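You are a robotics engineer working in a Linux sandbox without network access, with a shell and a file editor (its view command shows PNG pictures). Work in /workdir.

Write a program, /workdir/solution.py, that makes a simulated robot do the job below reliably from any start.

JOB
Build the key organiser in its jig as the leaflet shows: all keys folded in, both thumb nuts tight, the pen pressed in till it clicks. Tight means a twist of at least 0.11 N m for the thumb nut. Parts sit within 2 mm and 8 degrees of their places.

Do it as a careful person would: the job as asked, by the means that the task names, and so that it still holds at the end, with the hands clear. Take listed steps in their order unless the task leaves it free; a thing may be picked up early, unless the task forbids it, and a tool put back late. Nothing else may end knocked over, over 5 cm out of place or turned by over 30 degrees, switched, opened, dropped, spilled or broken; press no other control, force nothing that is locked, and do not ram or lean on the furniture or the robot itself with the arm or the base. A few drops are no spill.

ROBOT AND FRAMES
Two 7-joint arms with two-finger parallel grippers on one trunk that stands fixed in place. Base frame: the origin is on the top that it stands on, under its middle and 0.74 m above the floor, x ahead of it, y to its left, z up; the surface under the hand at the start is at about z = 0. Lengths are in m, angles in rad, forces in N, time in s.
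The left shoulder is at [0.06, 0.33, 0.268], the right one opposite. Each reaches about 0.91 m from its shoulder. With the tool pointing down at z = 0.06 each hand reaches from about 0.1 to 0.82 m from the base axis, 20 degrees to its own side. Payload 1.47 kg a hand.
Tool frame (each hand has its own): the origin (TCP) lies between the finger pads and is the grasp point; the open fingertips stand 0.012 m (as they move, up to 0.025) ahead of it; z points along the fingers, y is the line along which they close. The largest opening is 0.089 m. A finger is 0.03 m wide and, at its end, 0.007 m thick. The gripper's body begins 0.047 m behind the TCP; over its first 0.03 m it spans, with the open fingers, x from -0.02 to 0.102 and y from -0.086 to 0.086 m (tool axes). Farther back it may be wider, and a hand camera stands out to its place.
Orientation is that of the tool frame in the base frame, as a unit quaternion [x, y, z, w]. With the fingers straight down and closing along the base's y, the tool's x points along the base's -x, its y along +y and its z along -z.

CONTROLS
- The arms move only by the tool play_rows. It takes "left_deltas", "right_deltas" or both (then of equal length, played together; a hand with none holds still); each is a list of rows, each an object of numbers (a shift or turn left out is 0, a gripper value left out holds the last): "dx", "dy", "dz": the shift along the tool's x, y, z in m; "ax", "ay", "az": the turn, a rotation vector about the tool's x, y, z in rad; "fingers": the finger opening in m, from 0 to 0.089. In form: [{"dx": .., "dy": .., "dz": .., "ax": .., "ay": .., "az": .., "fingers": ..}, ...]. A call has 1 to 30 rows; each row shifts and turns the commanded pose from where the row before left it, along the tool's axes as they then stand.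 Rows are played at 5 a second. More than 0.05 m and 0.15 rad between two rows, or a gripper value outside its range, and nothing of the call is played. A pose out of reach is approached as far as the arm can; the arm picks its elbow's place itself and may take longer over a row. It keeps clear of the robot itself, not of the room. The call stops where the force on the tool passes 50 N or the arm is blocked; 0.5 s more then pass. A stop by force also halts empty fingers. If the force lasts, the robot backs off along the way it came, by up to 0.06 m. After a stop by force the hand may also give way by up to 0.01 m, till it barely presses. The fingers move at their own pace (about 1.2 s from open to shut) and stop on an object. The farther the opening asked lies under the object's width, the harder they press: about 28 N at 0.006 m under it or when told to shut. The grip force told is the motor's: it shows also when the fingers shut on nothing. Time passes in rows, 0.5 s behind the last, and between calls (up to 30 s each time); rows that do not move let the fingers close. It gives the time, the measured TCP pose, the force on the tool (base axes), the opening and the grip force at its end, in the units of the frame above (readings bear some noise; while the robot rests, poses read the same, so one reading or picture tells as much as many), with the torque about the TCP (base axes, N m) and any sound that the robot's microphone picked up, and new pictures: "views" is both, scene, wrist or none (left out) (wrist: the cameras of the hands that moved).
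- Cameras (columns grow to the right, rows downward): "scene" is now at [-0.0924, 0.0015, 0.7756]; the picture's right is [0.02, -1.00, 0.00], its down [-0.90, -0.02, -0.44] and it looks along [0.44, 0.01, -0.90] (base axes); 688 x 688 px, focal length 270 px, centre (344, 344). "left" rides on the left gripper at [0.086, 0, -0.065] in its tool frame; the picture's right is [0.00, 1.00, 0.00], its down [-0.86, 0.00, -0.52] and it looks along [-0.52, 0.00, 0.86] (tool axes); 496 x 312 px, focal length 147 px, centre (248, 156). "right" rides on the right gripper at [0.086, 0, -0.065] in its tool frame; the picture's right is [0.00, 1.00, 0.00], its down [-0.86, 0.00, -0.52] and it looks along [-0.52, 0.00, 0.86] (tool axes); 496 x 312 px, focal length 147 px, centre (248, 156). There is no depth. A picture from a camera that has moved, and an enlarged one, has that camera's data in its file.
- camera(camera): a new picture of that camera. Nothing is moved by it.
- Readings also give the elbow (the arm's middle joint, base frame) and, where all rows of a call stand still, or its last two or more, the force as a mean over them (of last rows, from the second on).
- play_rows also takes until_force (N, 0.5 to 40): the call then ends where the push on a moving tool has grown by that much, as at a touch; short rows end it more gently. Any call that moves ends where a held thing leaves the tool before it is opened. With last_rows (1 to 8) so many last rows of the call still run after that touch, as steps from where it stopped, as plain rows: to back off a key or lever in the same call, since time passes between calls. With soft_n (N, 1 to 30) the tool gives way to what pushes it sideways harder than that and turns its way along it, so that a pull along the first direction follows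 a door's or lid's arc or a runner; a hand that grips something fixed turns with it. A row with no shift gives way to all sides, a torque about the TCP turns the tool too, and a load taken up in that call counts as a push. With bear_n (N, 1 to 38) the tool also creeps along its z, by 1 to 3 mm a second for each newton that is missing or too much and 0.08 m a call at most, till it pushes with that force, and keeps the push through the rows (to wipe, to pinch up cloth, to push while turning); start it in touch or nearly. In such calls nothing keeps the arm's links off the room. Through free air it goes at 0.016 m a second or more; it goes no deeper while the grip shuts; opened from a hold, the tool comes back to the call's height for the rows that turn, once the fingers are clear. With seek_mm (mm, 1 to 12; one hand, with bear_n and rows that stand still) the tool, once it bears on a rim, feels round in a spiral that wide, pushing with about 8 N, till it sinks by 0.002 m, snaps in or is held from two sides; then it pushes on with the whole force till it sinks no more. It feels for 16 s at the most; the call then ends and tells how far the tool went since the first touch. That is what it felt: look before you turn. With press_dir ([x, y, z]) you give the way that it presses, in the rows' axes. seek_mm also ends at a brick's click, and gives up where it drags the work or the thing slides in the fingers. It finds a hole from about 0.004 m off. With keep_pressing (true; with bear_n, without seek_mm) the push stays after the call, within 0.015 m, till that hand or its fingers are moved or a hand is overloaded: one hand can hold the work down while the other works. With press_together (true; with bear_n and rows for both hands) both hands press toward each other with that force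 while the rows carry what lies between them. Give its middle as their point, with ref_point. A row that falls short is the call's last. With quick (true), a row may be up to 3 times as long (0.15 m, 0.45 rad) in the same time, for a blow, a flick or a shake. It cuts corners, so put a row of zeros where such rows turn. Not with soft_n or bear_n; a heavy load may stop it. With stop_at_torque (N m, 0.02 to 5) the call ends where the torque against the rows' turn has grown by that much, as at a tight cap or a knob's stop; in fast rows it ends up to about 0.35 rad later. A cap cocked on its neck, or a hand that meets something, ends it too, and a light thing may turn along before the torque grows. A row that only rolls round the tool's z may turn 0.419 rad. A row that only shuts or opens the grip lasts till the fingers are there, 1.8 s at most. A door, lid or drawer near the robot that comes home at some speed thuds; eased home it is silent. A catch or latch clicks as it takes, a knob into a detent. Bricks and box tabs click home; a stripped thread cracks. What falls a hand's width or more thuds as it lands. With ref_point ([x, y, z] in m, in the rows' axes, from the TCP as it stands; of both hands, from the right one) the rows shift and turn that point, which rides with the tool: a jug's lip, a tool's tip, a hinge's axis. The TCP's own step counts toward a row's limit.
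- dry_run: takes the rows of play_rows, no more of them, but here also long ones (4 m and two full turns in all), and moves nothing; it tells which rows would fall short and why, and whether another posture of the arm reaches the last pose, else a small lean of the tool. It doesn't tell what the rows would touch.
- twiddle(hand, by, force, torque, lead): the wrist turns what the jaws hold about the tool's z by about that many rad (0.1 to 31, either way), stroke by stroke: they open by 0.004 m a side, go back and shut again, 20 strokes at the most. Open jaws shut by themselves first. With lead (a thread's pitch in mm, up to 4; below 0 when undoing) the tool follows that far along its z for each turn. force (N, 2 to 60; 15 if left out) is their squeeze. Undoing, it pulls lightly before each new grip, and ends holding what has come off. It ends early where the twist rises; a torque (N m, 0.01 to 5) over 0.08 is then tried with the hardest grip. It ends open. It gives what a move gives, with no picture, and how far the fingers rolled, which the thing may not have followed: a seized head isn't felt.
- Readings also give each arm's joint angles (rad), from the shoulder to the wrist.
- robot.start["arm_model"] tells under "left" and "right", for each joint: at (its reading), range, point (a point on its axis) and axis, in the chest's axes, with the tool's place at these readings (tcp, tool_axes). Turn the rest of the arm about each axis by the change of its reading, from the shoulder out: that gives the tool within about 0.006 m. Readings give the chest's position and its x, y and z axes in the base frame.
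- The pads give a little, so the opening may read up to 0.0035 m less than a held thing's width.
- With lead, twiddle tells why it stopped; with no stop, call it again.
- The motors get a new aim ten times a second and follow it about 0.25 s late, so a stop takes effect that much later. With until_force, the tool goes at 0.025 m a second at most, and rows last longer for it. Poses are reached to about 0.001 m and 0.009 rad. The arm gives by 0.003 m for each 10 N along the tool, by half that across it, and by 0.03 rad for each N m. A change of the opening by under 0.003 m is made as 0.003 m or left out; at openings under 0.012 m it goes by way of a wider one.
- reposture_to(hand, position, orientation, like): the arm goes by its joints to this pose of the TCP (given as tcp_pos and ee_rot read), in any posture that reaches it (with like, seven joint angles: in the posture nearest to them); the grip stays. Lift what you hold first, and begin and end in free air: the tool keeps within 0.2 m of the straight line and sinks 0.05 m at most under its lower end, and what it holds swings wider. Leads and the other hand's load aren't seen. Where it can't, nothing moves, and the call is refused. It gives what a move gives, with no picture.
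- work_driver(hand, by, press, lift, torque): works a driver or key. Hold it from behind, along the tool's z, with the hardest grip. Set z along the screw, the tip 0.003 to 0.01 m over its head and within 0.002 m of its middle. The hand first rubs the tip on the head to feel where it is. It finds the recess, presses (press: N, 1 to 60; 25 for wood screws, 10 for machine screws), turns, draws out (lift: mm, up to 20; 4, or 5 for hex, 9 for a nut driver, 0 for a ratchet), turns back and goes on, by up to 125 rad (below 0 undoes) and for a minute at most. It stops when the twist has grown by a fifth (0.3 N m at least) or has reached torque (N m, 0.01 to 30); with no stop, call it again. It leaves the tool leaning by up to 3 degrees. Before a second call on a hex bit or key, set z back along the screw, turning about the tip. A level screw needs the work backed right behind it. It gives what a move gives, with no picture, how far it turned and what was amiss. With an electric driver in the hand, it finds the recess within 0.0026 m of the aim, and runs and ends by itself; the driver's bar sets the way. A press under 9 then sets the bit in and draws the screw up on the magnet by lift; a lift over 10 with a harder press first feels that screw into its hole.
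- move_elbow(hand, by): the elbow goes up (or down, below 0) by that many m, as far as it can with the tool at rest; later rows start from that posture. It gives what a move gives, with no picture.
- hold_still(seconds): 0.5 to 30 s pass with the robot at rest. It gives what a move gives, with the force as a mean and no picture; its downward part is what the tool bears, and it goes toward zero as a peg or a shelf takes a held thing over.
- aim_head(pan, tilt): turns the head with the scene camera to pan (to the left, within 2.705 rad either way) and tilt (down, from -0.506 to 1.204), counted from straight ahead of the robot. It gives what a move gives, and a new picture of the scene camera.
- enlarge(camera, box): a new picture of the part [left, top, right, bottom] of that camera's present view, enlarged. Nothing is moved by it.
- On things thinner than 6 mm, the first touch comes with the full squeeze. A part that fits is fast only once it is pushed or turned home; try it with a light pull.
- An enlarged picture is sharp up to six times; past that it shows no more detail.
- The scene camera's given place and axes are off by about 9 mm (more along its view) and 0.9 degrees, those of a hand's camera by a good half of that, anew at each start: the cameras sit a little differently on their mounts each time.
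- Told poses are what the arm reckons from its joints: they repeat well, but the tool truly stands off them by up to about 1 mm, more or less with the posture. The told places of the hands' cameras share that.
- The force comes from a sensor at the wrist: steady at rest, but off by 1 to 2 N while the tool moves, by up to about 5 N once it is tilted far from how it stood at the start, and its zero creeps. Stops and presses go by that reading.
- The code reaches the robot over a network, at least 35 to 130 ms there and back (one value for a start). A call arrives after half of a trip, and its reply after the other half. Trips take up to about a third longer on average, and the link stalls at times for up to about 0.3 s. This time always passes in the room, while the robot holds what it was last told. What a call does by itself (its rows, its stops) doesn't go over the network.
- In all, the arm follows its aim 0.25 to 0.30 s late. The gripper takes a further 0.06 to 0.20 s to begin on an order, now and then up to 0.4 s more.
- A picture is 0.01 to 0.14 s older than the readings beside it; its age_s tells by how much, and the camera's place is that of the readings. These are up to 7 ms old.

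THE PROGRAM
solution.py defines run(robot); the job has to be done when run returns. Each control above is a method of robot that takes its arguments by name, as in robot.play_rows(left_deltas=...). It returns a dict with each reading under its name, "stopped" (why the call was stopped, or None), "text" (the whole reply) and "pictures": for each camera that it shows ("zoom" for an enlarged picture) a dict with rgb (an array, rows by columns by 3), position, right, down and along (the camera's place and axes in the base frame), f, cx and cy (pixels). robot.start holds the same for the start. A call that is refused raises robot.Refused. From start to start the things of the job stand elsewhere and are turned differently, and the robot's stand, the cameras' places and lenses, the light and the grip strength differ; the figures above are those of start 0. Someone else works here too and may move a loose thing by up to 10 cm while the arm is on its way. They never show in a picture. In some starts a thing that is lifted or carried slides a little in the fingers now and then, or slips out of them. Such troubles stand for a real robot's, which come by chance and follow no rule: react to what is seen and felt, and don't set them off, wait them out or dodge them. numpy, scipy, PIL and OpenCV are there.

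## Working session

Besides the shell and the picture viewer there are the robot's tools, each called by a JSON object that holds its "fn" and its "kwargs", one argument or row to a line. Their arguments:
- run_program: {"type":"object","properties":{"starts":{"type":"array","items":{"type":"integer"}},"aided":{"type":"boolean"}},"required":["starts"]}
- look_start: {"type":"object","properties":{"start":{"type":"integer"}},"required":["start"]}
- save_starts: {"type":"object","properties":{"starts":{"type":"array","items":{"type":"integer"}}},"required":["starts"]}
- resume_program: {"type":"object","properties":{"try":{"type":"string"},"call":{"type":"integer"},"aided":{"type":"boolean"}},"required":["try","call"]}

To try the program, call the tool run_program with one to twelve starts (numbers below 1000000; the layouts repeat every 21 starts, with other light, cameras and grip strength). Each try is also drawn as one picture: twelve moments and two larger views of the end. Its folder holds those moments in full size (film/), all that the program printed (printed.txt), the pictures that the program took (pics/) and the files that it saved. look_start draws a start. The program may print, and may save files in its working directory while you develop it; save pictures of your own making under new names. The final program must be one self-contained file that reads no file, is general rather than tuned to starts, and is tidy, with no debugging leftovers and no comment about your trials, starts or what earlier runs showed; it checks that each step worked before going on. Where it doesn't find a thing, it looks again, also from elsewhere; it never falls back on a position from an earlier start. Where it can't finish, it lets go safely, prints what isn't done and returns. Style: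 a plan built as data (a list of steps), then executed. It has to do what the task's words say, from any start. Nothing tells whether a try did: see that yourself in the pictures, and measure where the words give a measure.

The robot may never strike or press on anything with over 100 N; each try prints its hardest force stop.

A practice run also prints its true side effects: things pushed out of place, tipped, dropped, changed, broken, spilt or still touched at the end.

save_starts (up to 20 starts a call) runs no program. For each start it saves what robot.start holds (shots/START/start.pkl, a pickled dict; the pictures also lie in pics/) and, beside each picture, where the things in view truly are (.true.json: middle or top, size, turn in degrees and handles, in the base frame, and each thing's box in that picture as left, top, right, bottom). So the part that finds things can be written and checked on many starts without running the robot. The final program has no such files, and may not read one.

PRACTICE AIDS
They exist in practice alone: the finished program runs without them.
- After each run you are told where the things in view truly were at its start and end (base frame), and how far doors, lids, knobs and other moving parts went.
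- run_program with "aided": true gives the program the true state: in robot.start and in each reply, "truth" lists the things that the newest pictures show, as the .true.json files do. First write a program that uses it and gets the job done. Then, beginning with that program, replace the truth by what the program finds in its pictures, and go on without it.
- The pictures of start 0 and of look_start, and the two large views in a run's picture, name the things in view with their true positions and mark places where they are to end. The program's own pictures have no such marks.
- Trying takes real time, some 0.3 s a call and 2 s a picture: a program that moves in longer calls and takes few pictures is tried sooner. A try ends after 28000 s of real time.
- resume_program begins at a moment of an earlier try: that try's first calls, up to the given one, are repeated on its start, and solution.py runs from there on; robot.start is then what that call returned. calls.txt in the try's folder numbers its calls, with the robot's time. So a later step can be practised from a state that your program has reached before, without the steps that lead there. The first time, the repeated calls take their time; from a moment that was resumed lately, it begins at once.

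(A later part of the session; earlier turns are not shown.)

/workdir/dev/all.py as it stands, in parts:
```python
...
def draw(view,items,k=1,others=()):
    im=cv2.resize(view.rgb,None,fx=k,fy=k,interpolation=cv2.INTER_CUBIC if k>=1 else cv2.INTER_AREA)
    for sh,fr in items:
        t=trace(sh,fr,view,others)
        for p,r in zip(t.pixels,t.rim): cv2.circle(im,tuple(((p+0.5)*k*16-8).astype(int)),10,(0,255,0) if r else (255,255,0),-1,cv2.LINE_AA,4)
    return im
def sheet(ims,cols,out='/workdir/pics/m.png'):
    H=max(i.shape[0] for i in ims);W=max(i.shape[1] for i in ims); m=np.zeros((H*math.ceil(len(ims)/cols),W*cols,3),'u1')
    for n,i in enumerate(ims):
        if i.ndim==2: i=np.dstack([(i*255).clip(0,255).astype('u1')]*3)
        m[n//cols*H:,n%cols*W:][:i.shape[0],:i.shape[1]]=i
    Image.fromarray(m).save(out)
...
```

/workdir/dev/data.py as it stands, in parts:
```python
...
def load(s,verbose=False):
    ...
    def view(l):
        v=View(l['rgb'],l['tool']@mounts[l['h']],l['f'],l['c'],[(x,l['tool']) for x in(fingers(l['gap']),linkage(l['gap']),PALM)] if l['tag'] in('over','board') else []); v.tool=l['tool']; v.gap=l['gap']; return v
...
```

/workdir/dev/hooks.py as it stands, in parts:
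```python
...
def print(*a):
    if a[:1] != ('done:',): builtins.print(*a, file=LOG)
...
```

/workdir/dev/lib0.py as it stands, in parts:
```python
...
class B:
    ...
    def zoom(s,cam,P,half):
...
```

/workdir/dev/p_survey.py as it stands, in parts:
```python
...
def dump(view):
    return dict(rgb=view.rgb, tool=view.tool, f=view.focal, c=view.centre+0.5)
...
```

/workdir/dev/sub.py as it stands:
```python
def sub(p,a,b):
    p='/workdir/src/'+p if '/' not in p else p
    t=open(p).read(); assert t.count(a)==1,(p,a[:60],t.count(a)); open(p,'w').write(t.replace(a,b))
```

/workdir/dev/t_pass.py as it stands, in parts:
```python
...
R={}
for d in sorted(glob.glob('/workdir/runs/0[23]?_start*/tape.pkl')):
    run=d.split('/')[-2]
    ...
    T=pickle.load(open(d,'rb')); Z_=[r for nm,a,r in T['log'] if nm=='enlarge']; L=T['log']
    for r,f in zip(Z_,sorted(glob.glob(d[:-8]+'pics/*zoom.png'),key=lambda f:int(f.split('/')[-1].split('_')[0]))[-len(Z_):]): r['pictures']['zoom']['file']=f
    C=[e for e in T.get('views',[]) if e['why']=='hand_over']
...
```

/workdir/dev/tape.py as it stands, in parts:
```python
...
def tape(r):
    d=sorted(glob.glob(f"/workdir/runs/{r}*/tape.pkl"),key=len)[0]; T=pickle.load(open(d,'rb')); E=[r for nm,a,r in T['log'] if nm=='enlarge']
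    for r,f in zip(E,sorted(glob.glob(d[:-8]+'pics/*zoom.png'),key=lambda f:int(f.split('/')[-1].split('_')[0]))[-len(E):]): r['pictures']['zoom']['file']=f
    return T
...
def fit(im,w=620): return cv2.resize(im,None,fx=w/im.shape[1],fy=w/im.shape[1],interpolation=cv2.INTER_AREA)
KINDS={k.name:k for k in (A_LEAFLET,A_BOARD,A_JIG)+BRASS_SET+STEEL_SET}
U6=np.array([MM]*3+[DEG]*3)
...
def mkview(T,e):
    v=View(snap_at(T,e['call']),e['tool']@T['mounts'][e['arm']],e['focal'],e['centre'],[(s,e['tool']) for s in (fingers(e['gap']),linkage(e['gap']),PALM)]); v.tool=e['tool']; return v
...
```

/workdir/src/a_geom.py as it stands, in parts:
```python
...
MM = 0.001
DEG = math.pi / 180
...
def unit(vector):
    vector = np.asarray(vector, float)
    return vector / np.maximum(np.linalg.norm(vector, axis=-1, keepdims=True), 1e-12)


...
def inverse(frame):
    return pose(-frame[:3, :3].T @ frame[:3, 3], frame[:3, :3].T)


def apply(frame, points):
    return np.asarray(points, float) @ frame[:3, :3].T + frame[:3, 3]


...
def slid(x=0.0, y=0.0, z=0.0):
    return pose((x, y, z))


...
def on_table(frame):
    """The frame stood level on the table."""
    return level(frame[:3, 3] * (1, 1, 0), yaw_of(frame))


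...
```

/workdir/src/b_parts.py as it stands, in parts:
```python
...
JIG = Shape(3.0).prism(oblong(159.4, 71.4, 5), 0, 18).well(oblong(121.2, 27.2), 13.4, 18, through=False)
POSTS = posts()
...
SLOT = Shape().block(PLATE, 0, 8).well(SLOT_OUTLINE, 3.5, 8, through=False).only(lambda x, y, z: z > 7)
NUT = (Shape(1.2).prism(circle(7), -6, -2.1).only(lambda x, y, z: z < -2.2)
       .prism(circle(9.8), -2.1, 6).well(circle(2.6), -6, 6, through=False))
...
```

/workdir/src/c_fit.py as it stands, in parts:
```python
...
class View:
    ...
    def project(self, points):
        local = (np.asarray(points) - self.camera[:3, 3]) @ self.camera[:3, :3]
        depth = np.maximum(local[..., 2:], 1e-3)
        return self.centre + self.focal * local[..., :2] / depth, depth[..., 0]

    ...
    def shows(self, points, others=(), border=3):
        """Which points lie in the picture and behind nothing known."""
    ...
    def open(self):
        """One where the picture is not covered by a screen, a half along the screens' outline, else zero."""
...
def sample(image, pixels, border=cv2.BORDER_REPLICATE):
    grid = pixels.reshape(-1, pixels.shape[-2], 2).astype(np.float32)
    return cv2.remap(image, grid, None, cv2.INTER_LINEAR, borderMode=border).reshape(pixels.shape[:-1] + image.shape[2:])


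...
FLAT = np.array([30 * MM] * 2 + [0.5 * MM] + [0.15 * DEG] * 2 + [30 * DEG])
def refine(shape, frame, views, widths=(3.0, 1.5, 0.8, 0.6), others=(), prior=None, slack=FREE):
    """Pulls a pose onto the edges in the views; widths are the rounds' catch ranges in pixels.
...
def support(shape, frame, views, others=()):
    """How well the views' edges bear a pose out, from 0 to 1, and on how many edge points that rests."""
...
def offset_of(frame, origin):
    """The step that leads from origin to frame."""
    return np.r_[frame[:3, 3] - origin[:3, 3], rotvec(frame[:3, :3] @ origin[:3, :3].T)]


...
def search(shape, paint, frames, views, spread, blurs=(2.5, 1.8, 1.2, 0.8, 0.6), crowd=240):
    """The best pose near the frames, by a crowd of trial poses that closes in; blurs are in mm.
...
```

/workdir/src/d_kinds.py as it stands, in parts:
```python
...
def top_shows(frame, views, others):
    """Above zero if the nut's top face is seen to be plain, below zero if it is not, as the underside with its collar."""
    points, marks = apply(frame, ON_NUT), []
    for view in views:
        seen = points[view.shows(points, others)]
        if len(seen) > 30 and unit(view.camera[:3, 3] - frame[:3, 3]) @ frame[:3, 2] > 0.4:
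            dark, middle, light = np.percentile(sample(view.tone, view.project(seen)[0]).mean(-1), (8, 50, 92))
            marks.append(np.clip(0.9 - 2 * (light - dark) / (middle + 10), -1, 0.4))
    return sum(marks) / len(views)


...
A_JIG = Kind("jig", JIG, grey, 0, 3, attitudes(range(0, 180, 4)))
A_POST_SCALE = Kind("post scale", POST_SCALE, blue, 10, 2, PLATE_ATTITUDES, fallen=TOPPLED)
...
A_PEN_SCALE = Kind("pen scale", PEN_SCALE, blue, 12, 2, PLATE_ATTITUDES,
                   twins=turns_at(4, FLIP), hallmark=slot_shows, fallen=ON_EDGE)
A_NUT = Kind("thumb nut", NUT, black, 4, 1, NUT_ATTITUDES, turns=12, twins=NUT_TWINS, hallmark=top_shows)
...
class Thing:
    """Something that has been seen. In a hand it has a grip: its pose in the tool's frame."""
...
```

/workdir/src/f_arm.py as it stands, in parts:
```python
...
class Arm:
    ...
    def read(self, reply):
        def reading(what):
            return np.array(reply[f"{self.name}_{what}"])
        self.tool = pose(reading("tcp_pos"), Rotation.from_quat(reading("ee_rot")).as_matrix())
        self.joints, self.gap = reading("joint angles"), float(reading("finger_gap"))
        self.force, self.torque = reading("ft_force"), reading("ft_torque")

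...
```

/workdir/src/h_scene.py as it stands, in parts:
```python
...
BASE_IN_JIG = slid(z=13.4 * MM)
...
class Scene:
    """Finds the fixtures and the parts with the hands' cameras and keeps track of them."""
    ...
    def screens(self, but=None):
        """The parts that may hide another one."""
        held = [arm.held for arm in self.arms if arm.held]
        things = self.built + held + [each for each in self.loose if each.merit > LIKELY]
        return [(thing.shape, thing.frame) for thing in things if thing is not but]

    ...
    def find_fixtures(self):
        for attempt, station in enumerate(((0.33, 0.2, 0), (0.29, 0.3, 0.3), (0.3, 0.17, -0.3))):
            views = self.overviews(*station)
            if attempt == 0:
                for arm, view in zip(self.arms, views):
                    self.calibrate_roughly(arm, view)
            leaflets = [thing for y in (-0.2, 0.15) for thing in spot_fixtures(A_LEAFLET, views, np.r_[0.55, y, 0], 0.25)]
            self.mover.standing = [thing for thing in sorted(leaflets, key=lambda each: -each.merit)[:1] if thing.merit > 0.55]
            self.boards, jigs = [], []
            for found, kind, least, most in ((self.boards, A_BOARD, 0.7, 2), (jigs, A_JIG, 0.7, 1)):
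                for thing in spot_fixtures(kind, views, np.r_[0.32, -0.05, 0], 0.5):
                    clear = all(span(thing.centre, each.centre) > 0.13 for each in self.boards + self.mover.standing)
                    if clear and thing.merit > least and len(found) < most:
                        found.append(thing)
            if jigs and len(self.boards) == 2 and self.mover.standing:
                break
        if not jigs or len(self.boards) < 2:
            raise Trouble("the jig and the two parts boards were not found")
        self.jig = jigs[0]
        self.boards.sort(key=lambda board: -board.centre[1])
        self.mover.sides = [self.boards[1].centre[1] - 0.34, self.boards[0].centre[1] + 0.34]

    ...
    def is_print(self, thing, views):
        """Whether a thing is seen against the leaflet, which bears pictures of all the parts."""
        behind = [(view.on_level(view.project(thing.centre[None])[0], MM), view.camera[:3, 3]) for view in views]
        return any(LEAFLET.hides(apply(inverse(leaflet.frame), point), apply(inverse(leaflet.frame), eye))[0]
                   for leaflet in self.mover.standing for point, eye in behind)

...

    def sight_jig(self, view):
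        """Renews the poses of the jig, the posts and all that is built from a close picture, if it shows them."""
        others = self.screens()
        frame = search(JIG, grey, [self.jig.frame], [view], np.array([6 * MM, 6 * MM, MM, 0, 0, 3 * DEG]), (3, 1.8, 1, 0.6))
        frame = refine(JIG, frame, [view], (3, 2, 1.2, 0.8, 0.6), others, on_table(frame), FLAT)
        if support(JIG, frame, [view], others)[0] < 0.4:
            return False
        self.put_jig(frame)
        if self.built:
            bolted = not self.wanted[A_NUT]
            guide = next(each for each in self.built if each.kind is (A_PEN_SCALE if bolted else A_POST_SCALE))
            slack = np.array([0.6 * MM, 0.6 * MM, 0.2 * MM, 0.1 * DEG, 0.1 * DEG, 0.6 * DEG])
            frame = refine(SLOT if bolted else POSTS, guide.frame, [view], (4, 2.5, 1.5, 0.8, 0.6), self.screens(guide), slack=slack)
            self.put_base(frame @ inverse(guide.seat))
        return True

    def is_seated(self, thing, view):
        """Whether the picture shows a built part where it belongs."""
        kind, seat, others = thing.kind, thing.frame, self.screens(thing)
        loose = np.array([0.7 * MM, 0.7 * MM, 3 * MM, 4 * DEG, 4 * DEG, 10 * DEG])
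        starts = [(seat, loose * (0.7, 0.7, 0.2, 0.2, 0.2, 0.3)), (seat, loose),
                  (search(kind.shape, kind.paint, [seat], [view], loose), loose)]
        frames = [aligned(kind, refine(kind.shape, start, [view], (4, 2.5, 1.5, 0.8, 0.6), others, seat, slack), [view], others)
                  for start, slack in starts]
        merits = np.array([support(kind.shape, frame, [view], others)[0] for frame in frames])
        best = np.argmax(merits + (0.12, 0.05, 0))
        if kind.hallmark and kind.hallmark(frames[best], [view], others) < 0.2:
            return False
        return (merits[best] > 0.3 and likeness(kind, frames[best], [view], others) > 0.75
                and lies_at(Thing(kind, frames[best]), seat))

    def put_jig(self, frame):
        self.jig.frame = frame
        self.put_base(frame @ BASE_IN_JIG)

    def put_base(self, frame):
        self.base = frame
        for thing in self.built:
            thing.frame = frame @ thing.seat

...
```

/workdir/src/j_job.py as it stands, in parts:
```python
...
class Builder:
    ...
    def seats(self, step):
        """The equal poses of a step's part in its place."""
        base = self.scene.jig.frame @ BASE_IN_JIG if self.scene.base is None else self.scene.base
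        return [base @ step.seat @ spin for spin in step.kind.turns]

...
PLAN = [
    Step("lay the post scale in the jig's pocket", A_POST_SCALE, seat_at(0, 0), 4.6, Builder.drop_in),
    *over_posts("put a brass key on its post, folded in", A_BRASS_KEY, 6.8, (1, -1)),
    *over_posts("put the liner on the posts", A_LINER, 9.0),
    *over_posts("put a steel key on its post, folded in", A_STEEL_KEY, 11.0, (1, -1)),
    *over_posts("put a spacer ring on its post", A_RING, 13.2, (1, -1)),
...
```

```bash
cd /workdir && export OMP_NUM_THREADS=1 && cat > /tmp/q3.py <<'EOF'
exec(open('/workdir/dev/kin.py').read())
T=tape('030_start34'); e=next(e for e in T['views'] if e['call']==351); v=mkview(T,e)
others=[(KINDS[k].shape,e['base']@s) for k,s in e['built']]+[(NUT,e['tool']@e['grip'])]
f0=e['jig']; ims=[]
f1=search(JIG, grey, [f0], [v], np.array([6 * MM, 6 * MM, MM, 0, 0, 3 * DEG]), (3, 1.8, 1, 0.6))
for f in (f0,f1):
    g=refine(JIG, f, [v], (3, 2, 1.2, 0.8, 0.6), others, on_table(f), FLAT); print(offset_of(f,f0)/U6,offset_of(g,f0)/U6,support(JIG,g,[v],others))
    ims.append(fit(draw(v,[(JIG,g)],1,others),700))
sheet(ims,2)
EOF
python3 /tmp/q3.py; grep -h " jig " runs/02[5-9]*/log.txt runs/030*/log.txt | sed 's/[][]/ /g' | awk '$3=="False" || ($4*$4+$5*$5)>12' | cut -c1-120
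```

```text
[0. 0. 0. 0. 0. 0.] [-0.697  0.776 -0.019 -0.023  0.188 -0.266] (np.float64(0.582900514682033), 144)
[-7.131 -0.211 -0.449  0.    -0.    -0.084] [-7.295  0.035 -0.077 -0.019  0.211 -0.235] (np.float64(0.5133406684388696), 129)
 #439 jig True  -3.84  2.21  0.27 -0.3   0.06 -0.08  z0.0 sup 0.65 posts  -0.    0.02  -0.05
 #447 jig True   3.97 -2.46  0.29  0.2   0.02 -0.    z0.3 sup 0.81 posts  -0.28  0.35  0.64
 #181 jig False  0. 0. 0. 0. 0. 0.  z-0.0 sup 0.33
 #198 jig False  0. 0. 0. 0. 0. 0.  z0.0 sup 0.38
 #351 jig True  -7.3   0.03 -0.08 -0.02  0.21 -0.24  z0.1 sup 0.50 posts  0.63 0.09  0.1
 #587 jig True   6.91 -0.41 -0.19  0.21  0.09 -0.04  z-0.1 sup 0.59 posts  0.37 0.13  -1.35
```

View /workdir/pics/m.png

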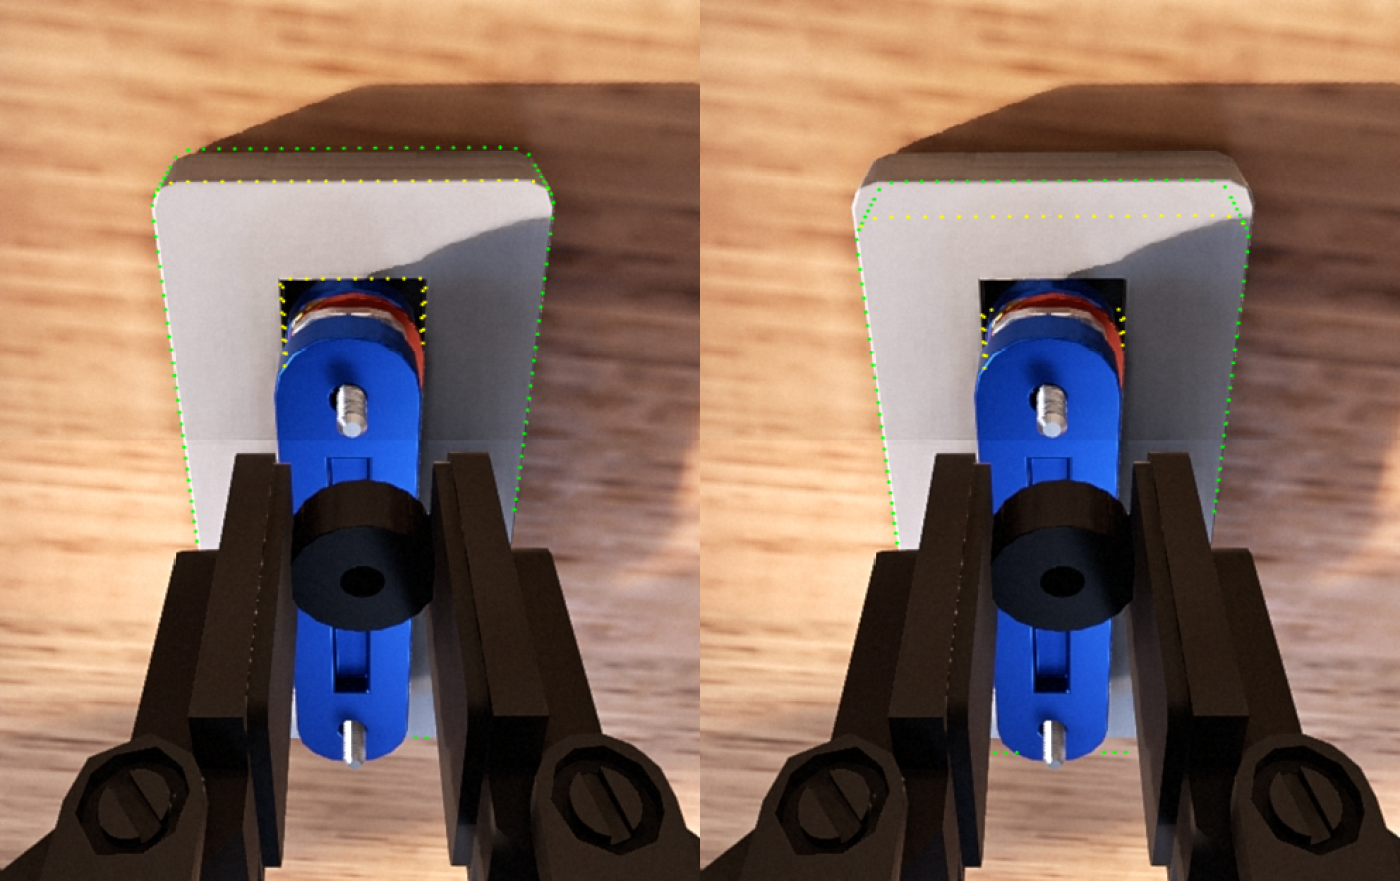

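```bash
cd /workdir && export OMP_NUM_THREADS=1 && python3 - <<'EOF'
exec(open('/workdir/dev/sub.py').read())
s=open('/workdir/src/h_scene.py').read()
a=s.index('    def sight_jig('); b=s.index('    def is_seated(')
s=s[:a]+'''    def sight_jig(self, view):
        """Renews the poses of the jig, the posts and all that is built from a close picture, if it shows them."""
        before, spread = (self.jig.frame, self.base), np.array([6 * MM, 6 * MM, MM, 0, 0, 3 * DEG])
        sought = search(JIG, grey, [self.jig.frame], [view], spread, (3, 1.8, 1, 0.6))
        fits = [self.fit_jig(start, view) for start in (self.jig.frame, sought)]
        merit, *poses = fits[int(fits[1][0] > fits[0][0] + 0.02)]
        self.jig.frame, base = poses if merit > 0.37 else before
        self.put_base(base)
        return merit > 0.37

    def fit_jig(self, start, view):
        """The support and the poses of the jig and of the work in it, as they fit near start."""
        self.put_jig(start)
        frame = refine(JIG, start, [view], (5, 3, 2, 1.2, 0.8, 0.6), self.screens(), on_table(start), FLAT)
        self.put_jig(frame)
        merit = support(JIG, frame, [view], self.screens())[0]
        if not self.built:
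            return merit, frame, self.base
        kind, marks = (A_POST_SCALE, POSTS) if self.wanted[A_NUT] else (A_PEN_SCALE, SLOT)
        guide = next(each for each in self.built if each.kind is kind)
        slack = np.array([0.6 * MM, 0.6 * MM, 0.2 * MM, 0.1 * DEG, 0.1 * DEG, 0.6 * DEG])
        seen = refine(marks, guide.frame, [view], (4, 2.5, 1.5, 0.8, 0.6), self.screens(guide), slack=slack)
        return (2 * merit + support(marks, seen, [view], self.screens(guide))[0]) / 3, frame, seen @ inverse(guide.seat)

'''+s[b:]
open('/workdir/src/h_scene.py','w').write(s)
sub('h_scene.py','''        self.jig = jigs[0]
''','''        self.jig = jigs[0]
        self.put_jig(self.jig.frame)
''')
sub('j_job.py','''        base = self.scene.jig.frame @ BASE_IN_JIG if self.scene.base is None else self.scene.base
        return [base @ step.seat @ spin for spin in step.kind.turns]''','''        return [self.scene.base @ step.seat @ spin for spin in step.kind.turns]''')
sub('j_job.py','''        base = self.scene.jig.frame @ BASE_IN_JIG
        points = apply(base, POSTS.skin''','''        points = apply(self.scene.base, POSTS.skin''')
sub('d_kinds.py','''        seen = points[view.shows(points, others)]
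        if len(seen) > 30 and unit(view.camera[:3, 3] - frame[:3, 3]) @ frame[:3, 2] > 0.4:
            dark, middle, light = np.percentile(sample(view.tone, view.project(seen)[0]).mean(-1), (8, 50, 92))
            marks.append(np.clip(0.9 - 2 * (light - dark) / (middle + 10), -1, 0.4))
''','''        seen, tones = view.shows(points, others), sample(view.tone, view.project(points)[0]).mean(-1)
        spokes = seen.reshape(4, -1).all(0)
        if spokes.sum() > 6 and unit(view.camera[:3, 3] - frame[:3, 3]) @ frame[:3, 2] > 0.4:
            dark, middle, light = np.percentile(tones[seen], (8, 50, 92))
            _, inner, _, outer = tones.reshape(4, -1)[:, spokes]
            step = max(abs(np.median(inner - outer)) / (middle + 10) - 0.08, 0)
            marks.append(np.clip(0.9 - 2 * (light - dark) / (middle + 10) - 4 * step, -1, 0.4))
''')
EOF
cat > dev/t_jig.py <<'EOF'
# sight_jig on recorded views: as it was, nudged 5 mm along, and moved far
exec(open('/workdir/dev/kin.py').read())
part,of=map(int,sys.argv[1].split('/')); out=[]
class A: held=None
for d in sorted(glob.glob('/workdir/runs/0[23]?_start*/tape.pkl'))[part::of]:
    run=d.split('/')[-2]
    if run<'029': continue
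    T=pickle.load(open(d,'rb')); Z_=[r for nm,a,r in T['log'] if nm=='enlarge']; L=T['log']
    for r,f in zip(Z_,sorted(glob.glob(d[:-8]+'pics/*zoom.png'),key=lambda f:int(f.split('/')[-1].split('_')[0]))[-len(Z_):]): r['pictures']['zoom']['file']=f
    for n,e in enumerate(T['views']):
        if e['why']!='present': continue
        tr=[x for x in L[e['call']-1][2].get('truth',[]) if 'jig' in x['name']]
        if not tr: continue
        v=mkview(T,e); A.held=Thing(KINDS[e['held']],e['tool']@e['grip']); row=[]
        for dx,dy in ((0,0),(5*(-1)**n,1),(30*(-1)**n,2),(8,25)):
            c=Scene([A],None,[s.kind for s in PLAN]); c.jig=Thing(A_JIG,e['jig']); c.put_jig(e['jig']@slid(dx*MM,dy*MM))
            for k,seat in e['built']: t=Thing(KINDS[k],c.base@seat); t.seat=seat; c.built.append(t); c.wanted[t.kind]-=1
            M=[]; fj=c.fit_jig
            def rec(s,v): r=fj(s,v); M.append(r[0]); return r
            c.fit_jig=rec; ok=c.sight_jig(v); row.append((ok,max(M),np.linalg.norm((c.jig.frame[:2,3]-tr[0]['centre'][:2]))*1000))
        out.append((run,e['call'],len(e['built']),row))
pickle.dump(out,open(f'/tmp/jig{part}.pkl','wb'))
EOF
time (python3 dev/t_jig.py 0/2 & python3 dev/t_jig.py 1/2; wait); python3 - <<'EOF'
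import pickle,numpy as np
H=pickle.load(open('/tmp/jig0.pkl','rb'))+pickle.load(open('/tmp/jig1.pkl','rb')); A=np.array([h[3] for h in H],float); print(len(A))
for k in range(4):
    ok=A[:,k,0]>0; right=A[:,k,2]<2.8
    print(k,'ok&right',(ok&right).sum(),'ok&wrong',(ok&~right).sum(),'no',(~ok).sum(),'merit right',np.percentile(A[ok&right,k,1],(0,5,50)).round(2) if (ok&right).any() else '', 'wrong',np.sort(A[ok&~right,k,1]).round(2)[::max(1,(ok&~right).sum()//12)])
for h in H:
    if not h[3][0][0] or h[3][0][2]>2.8: print(h[:3],np.round(h[3][0],2))
EOF
```

```text
203
0 ok&right 203 ok&wrong 0 no 0 merit right [0.52 0.58 0.68] wrong []
1 ok&right 202 ok&wrong 1 no 0 merit right [0.52 0.58 0.68] wrong [0.46]
2 ok&right 20 ok&wrong 113 no 70 merit right [0.56 0.56 0.65] wrong [0.37 0.38 0.39 0.4  0.42 0.44 0.45 0.47 0.48 0.5  0.54 0.57 0.63]
3 ok&right 5 ok&wrong 4 no 194 merit right [0.53 0.54 0.61] wrong [0.38 0.39 0.41 0.43]
real	1m59.445s
user	3m50.489s
sys	0m2.397s
```

```bash
cd /workdir; ls; ls src dev; wc -l src/*; grep -n "0\.37" src/*.py
```

```text
dev
pics
runs
shots
show_truth.py
solution.py
src
start0
dev:
all.py
ba.py
build.py
data.py
det.py
hooks.py
kin.py
lg
lib0.py
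m1.py
m2.py
m3.py
meas.py
mk_held.py
mont.py
p_base.py
p_floor.py
p_survey.py
probe.py
rect0.py
replay.py
sub.py
t_all.py
t_conf.py
t_held.py
t_jig.py
t_low.py
t_pass.py
t_pen.py
t_seat.py
tape.py
tr

src:
a_geom.py
b_parts.py
c_fit.py
d_kinds.py
e_chain.py
f_arm.py
g_motion.py
h_scene.py
i_holds.py
j_job.py
   256 src/a_geom.py
   101 src/b_parts.py
   327 src/c_fit.py
   283 src/d_kinds.py
    89 src/e_chain.py
   178 src/f_arm.py
   184 src/g_motion.py
   308 src/h_scene.py
   202 src/i_holds.py
   393 src/j_job.py
  2321 total
src/a_geom.py:162:            for at in (np.arange(count) + 0.37) * marks[-1] / count:
src/h_scene.py:256:        self.jig.frame, base = poses if merit > 0.37 else before
src/h_scene.py:258:        return merit > 0.37
```

```bash
cd /workdir; cat src/h_scene.py
```

```text
# ---------------------------------------------------------------- what stands where

FIELD = 0.17
BRASS_SET = (A_POST_SCALE, A_BRASS_KEY, A_LINER, A_RING)
STEEL_SET = (A_STEEL_KEY, A_PEN_SCALE, A_NUT, A_PEN)
BASE_IN_JIG = slid(z=13.4 * MM)


def span(a, b):
    return np.linalg.norm(np.subtract(a[:2], b[:2]))


def box_round(shape, frame, margin):
    low, high = shape.points.min(0) - margin, shape.points.max(0) + margin
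    return apply(frame, list(itertools.product(*zip(low, high))))


def lies_at(thing, seat):
    offset = offset_of(thing.frame, seat)
    tilt, yaw = tilt_of(thing.frame), abs(offset[5])
    straight = tilt < 14 * DEG if thing.kind.round else tilt < 7 * DEG and yaw < 5 * DEG
    return straight and np.linalg.norm(offset[:2]) < 2 * MM and -4.5 * MM < offset[2] < 3 * MM


class Scene:
    """Finds the fixtures and the parts with the hands' cameras and keeps track of them."""

    def __init__(self, arms, mover, kinds):
        self.arms, self.mover = arms, mover
        self.wanted = Counter(kinds)
        self.jig = self.base = None
        self.boards, self.loose, self.built, self.ghosts = [], [], [], []
        self.homes, self.hints = {}, {}

    def solids(self, but=None):
        """Everything on the table that is known, as shapes with their frames."""
        things = [self.jig] + self.boards + self.built + [each for each in self.loose if each.merit > 1.6]
        return [(thing.shape, thing.frame) for thing in things if thing is not but] + [(FOOT, arm.foot) for arm in self.arms]

    def screens(self, but=None):
        """The parts that may hide another one."""
        held = [arm.held for arm in self.arms if arm.held]
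        things = self.built + held + [each for each in self.loose if each.merit > LIKELY]
        return [(thing.shape, thing.frame) for thing in things if thing is not but]

    def unsink(self, thing):
        """Raises a thing whose fitted pose reaches a little into the table, a board or the jig."""
        slabs = [(BOARD, board.frame) for board in self.boards] + [(JIG, self.jig.frame)]
        lifts = np.arange(0, 3.5, 0.2)[:, None, None] * MM * Z
        points = apply(thing.frame, thing.shape.skin) + lifts
        rooms = [points[..., 2]] + [shape.distance(apply(inverse(frame), points)) for shape, frame in slabs]
        for room in (np.min(rooms, axis=0), rooms[0]):
            free = np.flatnonzero(room.min(1) > -0.2 * MM)
            if len(free):
                thing.frame = shifted(thing.frame, lifts[free[0], 0])
                return

    def survey(self):
        """Finds the fixtures, measures both cameras' mounts and takes stock of the parts."""
        self.find_fixtures()
        views = []
        for arm, board in zip(self.arms, self.boards):
            views.append(self.views_of(board.centre, [arm]))
            self.calibrate(arm, board, views[-1])
        liners = [max([thing.merit for thing in spot(A_LINER, pair, board.centre, FIELD)], default=0)
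                  for board, pair in zip(self.boards, views)]
        for index, (board, pair) in enumerate(zip(self.boards, views)):
            brass = index == np.argmax(liners)
            board.shape, kinds = (BRASS_BOARD, BRASS_SET) if brass else (STEEL_BOARD, STEEL_SET)
            self.homes.update(dict.fromkeys(kinds, board))
            self.take_stock(board.centre, kinds, pair)

    def overviews(self, x, y, yaw):
        """A wide picture from high up by either hand, the left one at y and the right one opposite."""
        for arm in sorted(self.arms, key=lambda each: -abs(each.tool[1, 3])):
            side = np.sign(arm.chain.shoulder[1])
            self.mover.go_to_best([[down_at((x, side * y, 0.32), side * yaw)]], arms=[arm])
        return [arm.snap(np.array([(ahead, across, 0) for ahead in (-0.2, 3) for across in (-3, 3)]), 2)
                for arm in self.arms]

    def find_fixtures(self):
        for attempt, station in enumerate(((0.33, 0.2, 0), (0.29, 0.3, 0.3), (0.3, 0.17, -0.3))):
            views = self.overviews(*station)
            if attempt == 0:
                for arm, view in zip(self.arms, views):
                    self.calibrate_roughly(arm, view)
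            leaflets = [thing for y in (-0.2, 0.15) for thing in spot_fixtures(A_LEAFLET, views, np.r_[0.55, y, 0], 0.25)]
            self.mover.standing = [thing for thing in sorted(leaflets, key=lambda each: -each.merit)[:1] if thing.merit > 0.55]
            self.boards, jigs = [], []
            for found, kind, least, most in ((self.boards, A_BOARD, 0.7, 2), (jigs, A_JIG, 0.7, 1)):
                for thing in spot_fixtures(kind, views, np.r_[0.32, -0.05, 0], 0.5):
                    clear = all(span(thing.centre, each.centre) > 0.13 for each in self.boards + self.mover.standing)
                    if clear and thing.merit > least and len(found) < most:
                        found.append(thing)
            if jigs and len(self.boards) == 2 and self.mover.standing:
                break
        if not jigs or len(self.boards) < 2:
            raise Trouble("the jig and the two parts boards were not found")
        self.jig = jigs[0]
        self.put_jig(self.jig.frame)
        self.boards.sort(key=lambda board: -board.centre[1])
        self.mover.sides = [self.boards[1].centre[1] - 0.34, self.boards[0].centre[1] + 0.34]

    def calibrate_roughly(self, arm, overview):
        """Places the camera by how it sees the fingers."""
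        shape = fingers(arm.gap)
        view = arm.snap(apply(arm.tool, shape.edges[:, :3]))
        view.screens, slack = [], np.array([7 * MM] * 3 + [0.3 * DEG] * 3)
        seen = search(shape, black, [view.tool], [view], slack)
        seen = refine(shape, seen, [view], (4, 3, 2, 1.2, 0.8, 0.6), prior=view.tool, slack=slack)
        arm.remount(inverse(seen) @ view.tool, [view, overview])
        arm.finger_view = view, shape

    def calibrate(self, arm, board, views):
        """Places the camera so that it sees the fingers where they are and the board alike from two sides."""
        board.frame = max([board] + spot_fixtures(A_BOARD, views, board.centre, 0.08), key=lambda each: each.merit
                          + (each is not board)).frame
        close, shape = arm.finger_view
        for _ in range(2):
            sightings = [(close, shape, refine(shape, close.tool, [close], (1.5, 0.8, 0.6)), True)]
            for view in views:
                frame = search(BOARD, grey, [board.frame], [view], np.array([4 * MM] * 3 + [DEG] * 3), (3, 1.8, 1.2), 120)
                frame = refine(BOARD, frame, [view], (1.5, 0.8, 0.6))
                if support(BOARD, frame, [view])[0] > 0.6 and span(frame[:3, 3], board.frame[:3, 3]) < 10 * MM:
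                    sightings.append((view, BOARD, frame, False))
            arm.remount(calibration(sightings), views + [close])
        frame = refine(BOARD, board.frame, views, (3, 1.5, 0.8, 0.6), slack=FLAT)
        board.frame = on_table(frame) @ spun(Z, math.pi * (frame[0, 1] < 0))

    def views_of(self, centre, arms=None):
        """Pictures of the field round centre from two sides."""
        yaws, views = np.arange(12) * 30 * DEG, []
        goals = [[down_at(np.r_[centre[:2], 0.235] - 0.01 * turn(Z, yaw)[:, 0], yaw)] for yaw in yaws]
        costs = behind = 9.0 * (centre[0] - 0.11 * np.cos(yaws) > 0.5)
        for _ in range(2):
            arm, index = self.mover.go_to_best(goals, costs, arms)
            likeness_of_yaw = np.cos(yaws - yaws[index])
            costs = behind + 9 * (likeness_of_yaw > 0.1) + 0.5 * likeness_of_yaw
            views.append(arm.snap(np.c_[circle(FIELD) + centre[:2], np.zeros(24)], 3))
        return views

    def take_stock(self, centre, kinds, views):
        """Renews what is known of the things of these kinds in the field round centre."""
        kinds = [kind for kind in kinds if self.wanted[kind]]
        kept = [thing for thing in self.loose if thing.kind not in kinds or span(thing.centre, centre) > FIELD]
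        built = [(thing.shape, thing.frame) for thing in self.built]
        found = [thing for kind in kinds for thing in spot(kind, views, centre, FIELD, built)]
        if self.built and span(centre, self.jig.centre) < FIELD:
            top = max(thing.frame[2, 3] for thing in self.built[:9]) + 4 * MM
            found += [thing for kind in kinds for thing in spot(kind, views, self.jig.centre, 70 * MM, built, top)]
        found = [thing for thing in found if thing.merit > POSSIBLE and self.has_room(thing) and not self.is_print(thing, views)]
        self.loose = []
        for thing in sorted(kept + found, key=lambda each: -each.merit - 0.3 * (each in kept)):
            rivals = [each for each in self.loose + self.built
                      if thing.merit < LIKELY or each.shape is thing.shape or each.kind.paint is thing.kind.paint]
            rivals += [each for each in self.ghosts if each.kind is thing.kind and thing.merit < LIKELY]
            if (sum(each.kind is thing.kind for each in self.loose) < self.wanted[thing.kind]
                    and all(thing.overlaps(each) < 0.6 for each in rivals)):
                self.unsink(thing)
                self.loose.append(thing)

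    def has_room(self, thing):
        """Whether a loose thing can lie where it seems to: not within the jig or the work, nor where its like is built."""
        lifted = Thing(thing.kind, shifted(thing.frame, MM * Z))
        return sum(lifted.overlaps(each, -MM) for each in self.built + [self.jig]) < 0.2 and not self.is_built(thing)

    def is_built(self, thing):
        return any(thing.overlaps(each, 6 * MM) > 0.8 for each in self.built if each.kind is thing.kind)

    def is_print(self, thing, views):
        """Whether a thing is seen against the leaflet, which bears pictures of all the parts."""
        behind = [(view.on_level(view.project(thing.centre[None])[0], MM), view.camera[:3, 3]) for view in views]
        return any(LEAFLET.hides(apply(inverse(leaflet.frame), point), apply(inverse(leaflet.frame), eye))[0]
                   for leaflet in self.mover.standing for point, eye in behind)

    def places_to_look(self, first):
        """Some places, then the whole table in the order of its distance from the first of them."""
        ys = np.arange(self.mover.sides[0] + 0.2, self.mover.sides[1] - 0.1, 0.2)
        return first + sorted((np.array([x, y, 0]) for x in (0.2, 0.38) for y in ys), key=lambda at: span(at, first[0]))

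    def find(self, kind):
        """A loose thing of this kind; where none is known well, the hands look for one."""
        home = self.homes[kind]
        first = [self.hints.pop(kind)] if kind in self.hints else []
        least = np.inf if first else LIKELY
        for place in self.places_to_look(first + [home.centre]):
            things = [thing for thing in self.loose if thing.kind is kind and thing.merit > least]
            if things:
                return max(things, key=self.appeal)
            least = POSSIBLE
            kinds = [each for each in self.homes if self.homes[each] is home] if span(place, home.centre) < 0.12 else [kind]
            try:
                self.take_stock(place, kinds, self.views_of(place))
            except Trouble as trouble:
                print(f"could not look round {place[:2].round(2)}: {trouble}")
        self.ghosts = []
        raise Trouble(f"no {kind.name} is to be seen")

    def appeal(self, thing):
        """Of like things, one is preferred that is seen well, lies on top, is near the jig and has given no trouble."""
        troubles = sum(span(thing.centre, each.centre) < 10 * MM for each in self.ghosts)
        return min(thing.merit, 2) + 10 * thing.centre[2] - span(thing.centre, self.jig.centre) - troubles

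    def lose(self, thing):
        """Notes that a thing is no longer where it was, so that it is sought round there."""
        self.loose = [each for each in self.loose if each is not thing]
        self.hints[thing.kind] = thing.centre

    def doubt(self, thing):
        """Notes that a thing may have been a mistake, so that a faint likeness there is passed over."""
        self.ghosts.append(thing)
        self.lose(thing)

    def book(self, thing, frame):
        """Counts a part as built, at this pose."""
        thing.seat, thing.frame = inverse(self.base) @ frame, frame
        self.built.append(thing)
        self.wanted[thing.kind] -= 1

    def unbook(self, thing, seen):
        """Counts a part as loose again: as it was seen, if that is sure."""
        self.built.remove(thing)
        self.wanted[thing.kind] += 1
        if seen.merit > LIKELY and self.has_room(seen):
            self.loose.append(seen)
        else:
            self.lose(thing)

    def is_threaded(self, thing):
        """Whether a thing is a nut that sits on a post, and so may not be lifted."""
        x, y, z = apply(inverse(self.base), thing.centre) / MM if thing.kind is A_NUT else (0, 0, 0)
        return math.hypot(abs(x) - POST_AT, y) < 3 and z < POST_TOP + 7 and tilt_of(thing.frame) < 15 * DEG

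    def confirm(self, arm, thing):
        """Renews a loose thing's pose from two close pictures, the second one taken from a little aside."""
        here, points = arm.aim, box_round(thing.shape, thing.frame, 7 * MM)
        views = [arm.snap(points, 5)]
        self.mover.step_aside(arm)
        views.append(arm.snap(points, 5))
        arm.move(here)
        seen = confirmed(thing, views, self.screens(thing))
        if seen.merit < CONFIRMED or self.is_built(seen):
            self.doubt(thing)
            raise Trouble(f"the {thing.kind.name} is not where it was seen")
        thing.frame, thing.merit = seen.frame, seen.merit
        self.unsink(thing)

    def sight_jig(self, view):
        """Renews the poses of the jig, the posts and all that is built from a close picture, if it shows them."""
        before, spread = (self.jig.frame, self.base), np.array([6 * MM, 6 * MM, MM, 0, 0, 3 * DEG])
        sought = search(JIG, grey, [self.jig.frame], [view], spread, (3, 1.8, 1, 0.6))
        fits = [self.fit_jig(start, view) for start in (self.jig.frame, sought)]
        merit, *poses = fits[int(fits[1][0] > fits[0][0] + 0.02)]
        self.jig.frame, base = poses if merit > 0.37 else before
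        self.put_base(base)
        return merit > 0.37

    def fit_jig(self, start, view):
        """The support and the poses of the jig and of the work in it, as they fit near start."""
        self.put_jig(start)
        frame = refine(JIG, start, [view], (5, 3, 2, 1.2, 0.8, 0.6), self.screens(), on_table(start), FLAT)
        self.put_jig(frame)
        merit = support(JIG, frame, [view], self.screens())[0]
        if not self.built:
            return merit, frame, self.base
        kind, marks = (A_POST_SCALE, POSTS) if self.wanted[A_NUT] else (A_PEN_SCALE, SLOT)
        guide = next(each for each in self.built if each.kind is kind)
        slack = np.array([0.6 * MM, 0.6 * MM, 0.2 * MM, 0.1 * DEG, 0.1 * DEG, 0.6 * DEG])
        seen = refine(marks, guide.frame, [view], (4, 2.5, 1.5, 0.8, 0.6), self.screens(guide), slack=slack)
        return (2 * merit + support(marks, seen, [view], self.screens(guide))[0]) / 3, frame, seen @ inverse(guide.seat)

    def is_seated(self, thing, view):
        """Whether the picture shows a built part where it belongs."""
        kind, seat, others = thing.kind, thing.frame, self.screens(thing)
        loose = np.array([0.7 * MM, 0.7 * MM, 3 * MM, 4 * DEG, 4 * DEG, 10 * DEG])
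        starts = [(seat, loose * (0.7, 0.7, 0.2, 0.2, 0.2, 0.3)), (seat, loose),
                  (search(kind.shape, kind.paint, [seat], [view], loose), loose)]
        frames = [aligned(kind, refine(kind.shape, start, [view], (4, 2.5, 1.5, 0.8, 0.6), others, seat, slack), [view], others)
                  for start, slack in starts]
        merits = np.array([support(kind.shape, frame, [view], others)[0] for frame in frames])
        best = np.argmax(merits + (0.12, 0.05, 0))
        if kind.hallmark and kind.hallmark(frames[best], [view], others) < 0.2:
            return False
        return (merits[best] > 0.3 and likeness(kind, frames[best], [view], others) > 0.75
                and lies_at(Thing(kind, frames[best]), seat))

    def put_jig(self, frame):
        self.jig.frame = frame
        self.put_base(frame @ BASE_IN_JIG)

    def put_base(self, frame):
        self.base = frame
        for thing in self.built:
            thing.frame = frame @ thing.seat

    def find_jig(self):
        """Looks for a jig that is no longer where it was."""
        for place in self.places_to_look([self.jig.centre]):
            try:
                jigs = spot_fixtures(A_JIG, self.views_of(place), place, FIELD)
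            except Trouble:
                continue
            if jigs and jigs[0].merit > 0.8:
                frame = max((jigs[0].frame @ spin for spin in A_JIG.turns), key=lambda each: each[:3, 0] @ self.jig.frame[:3, 0])
                return self.put_jig(frame)
        raise Trouble("the jig is not to be seen")
```

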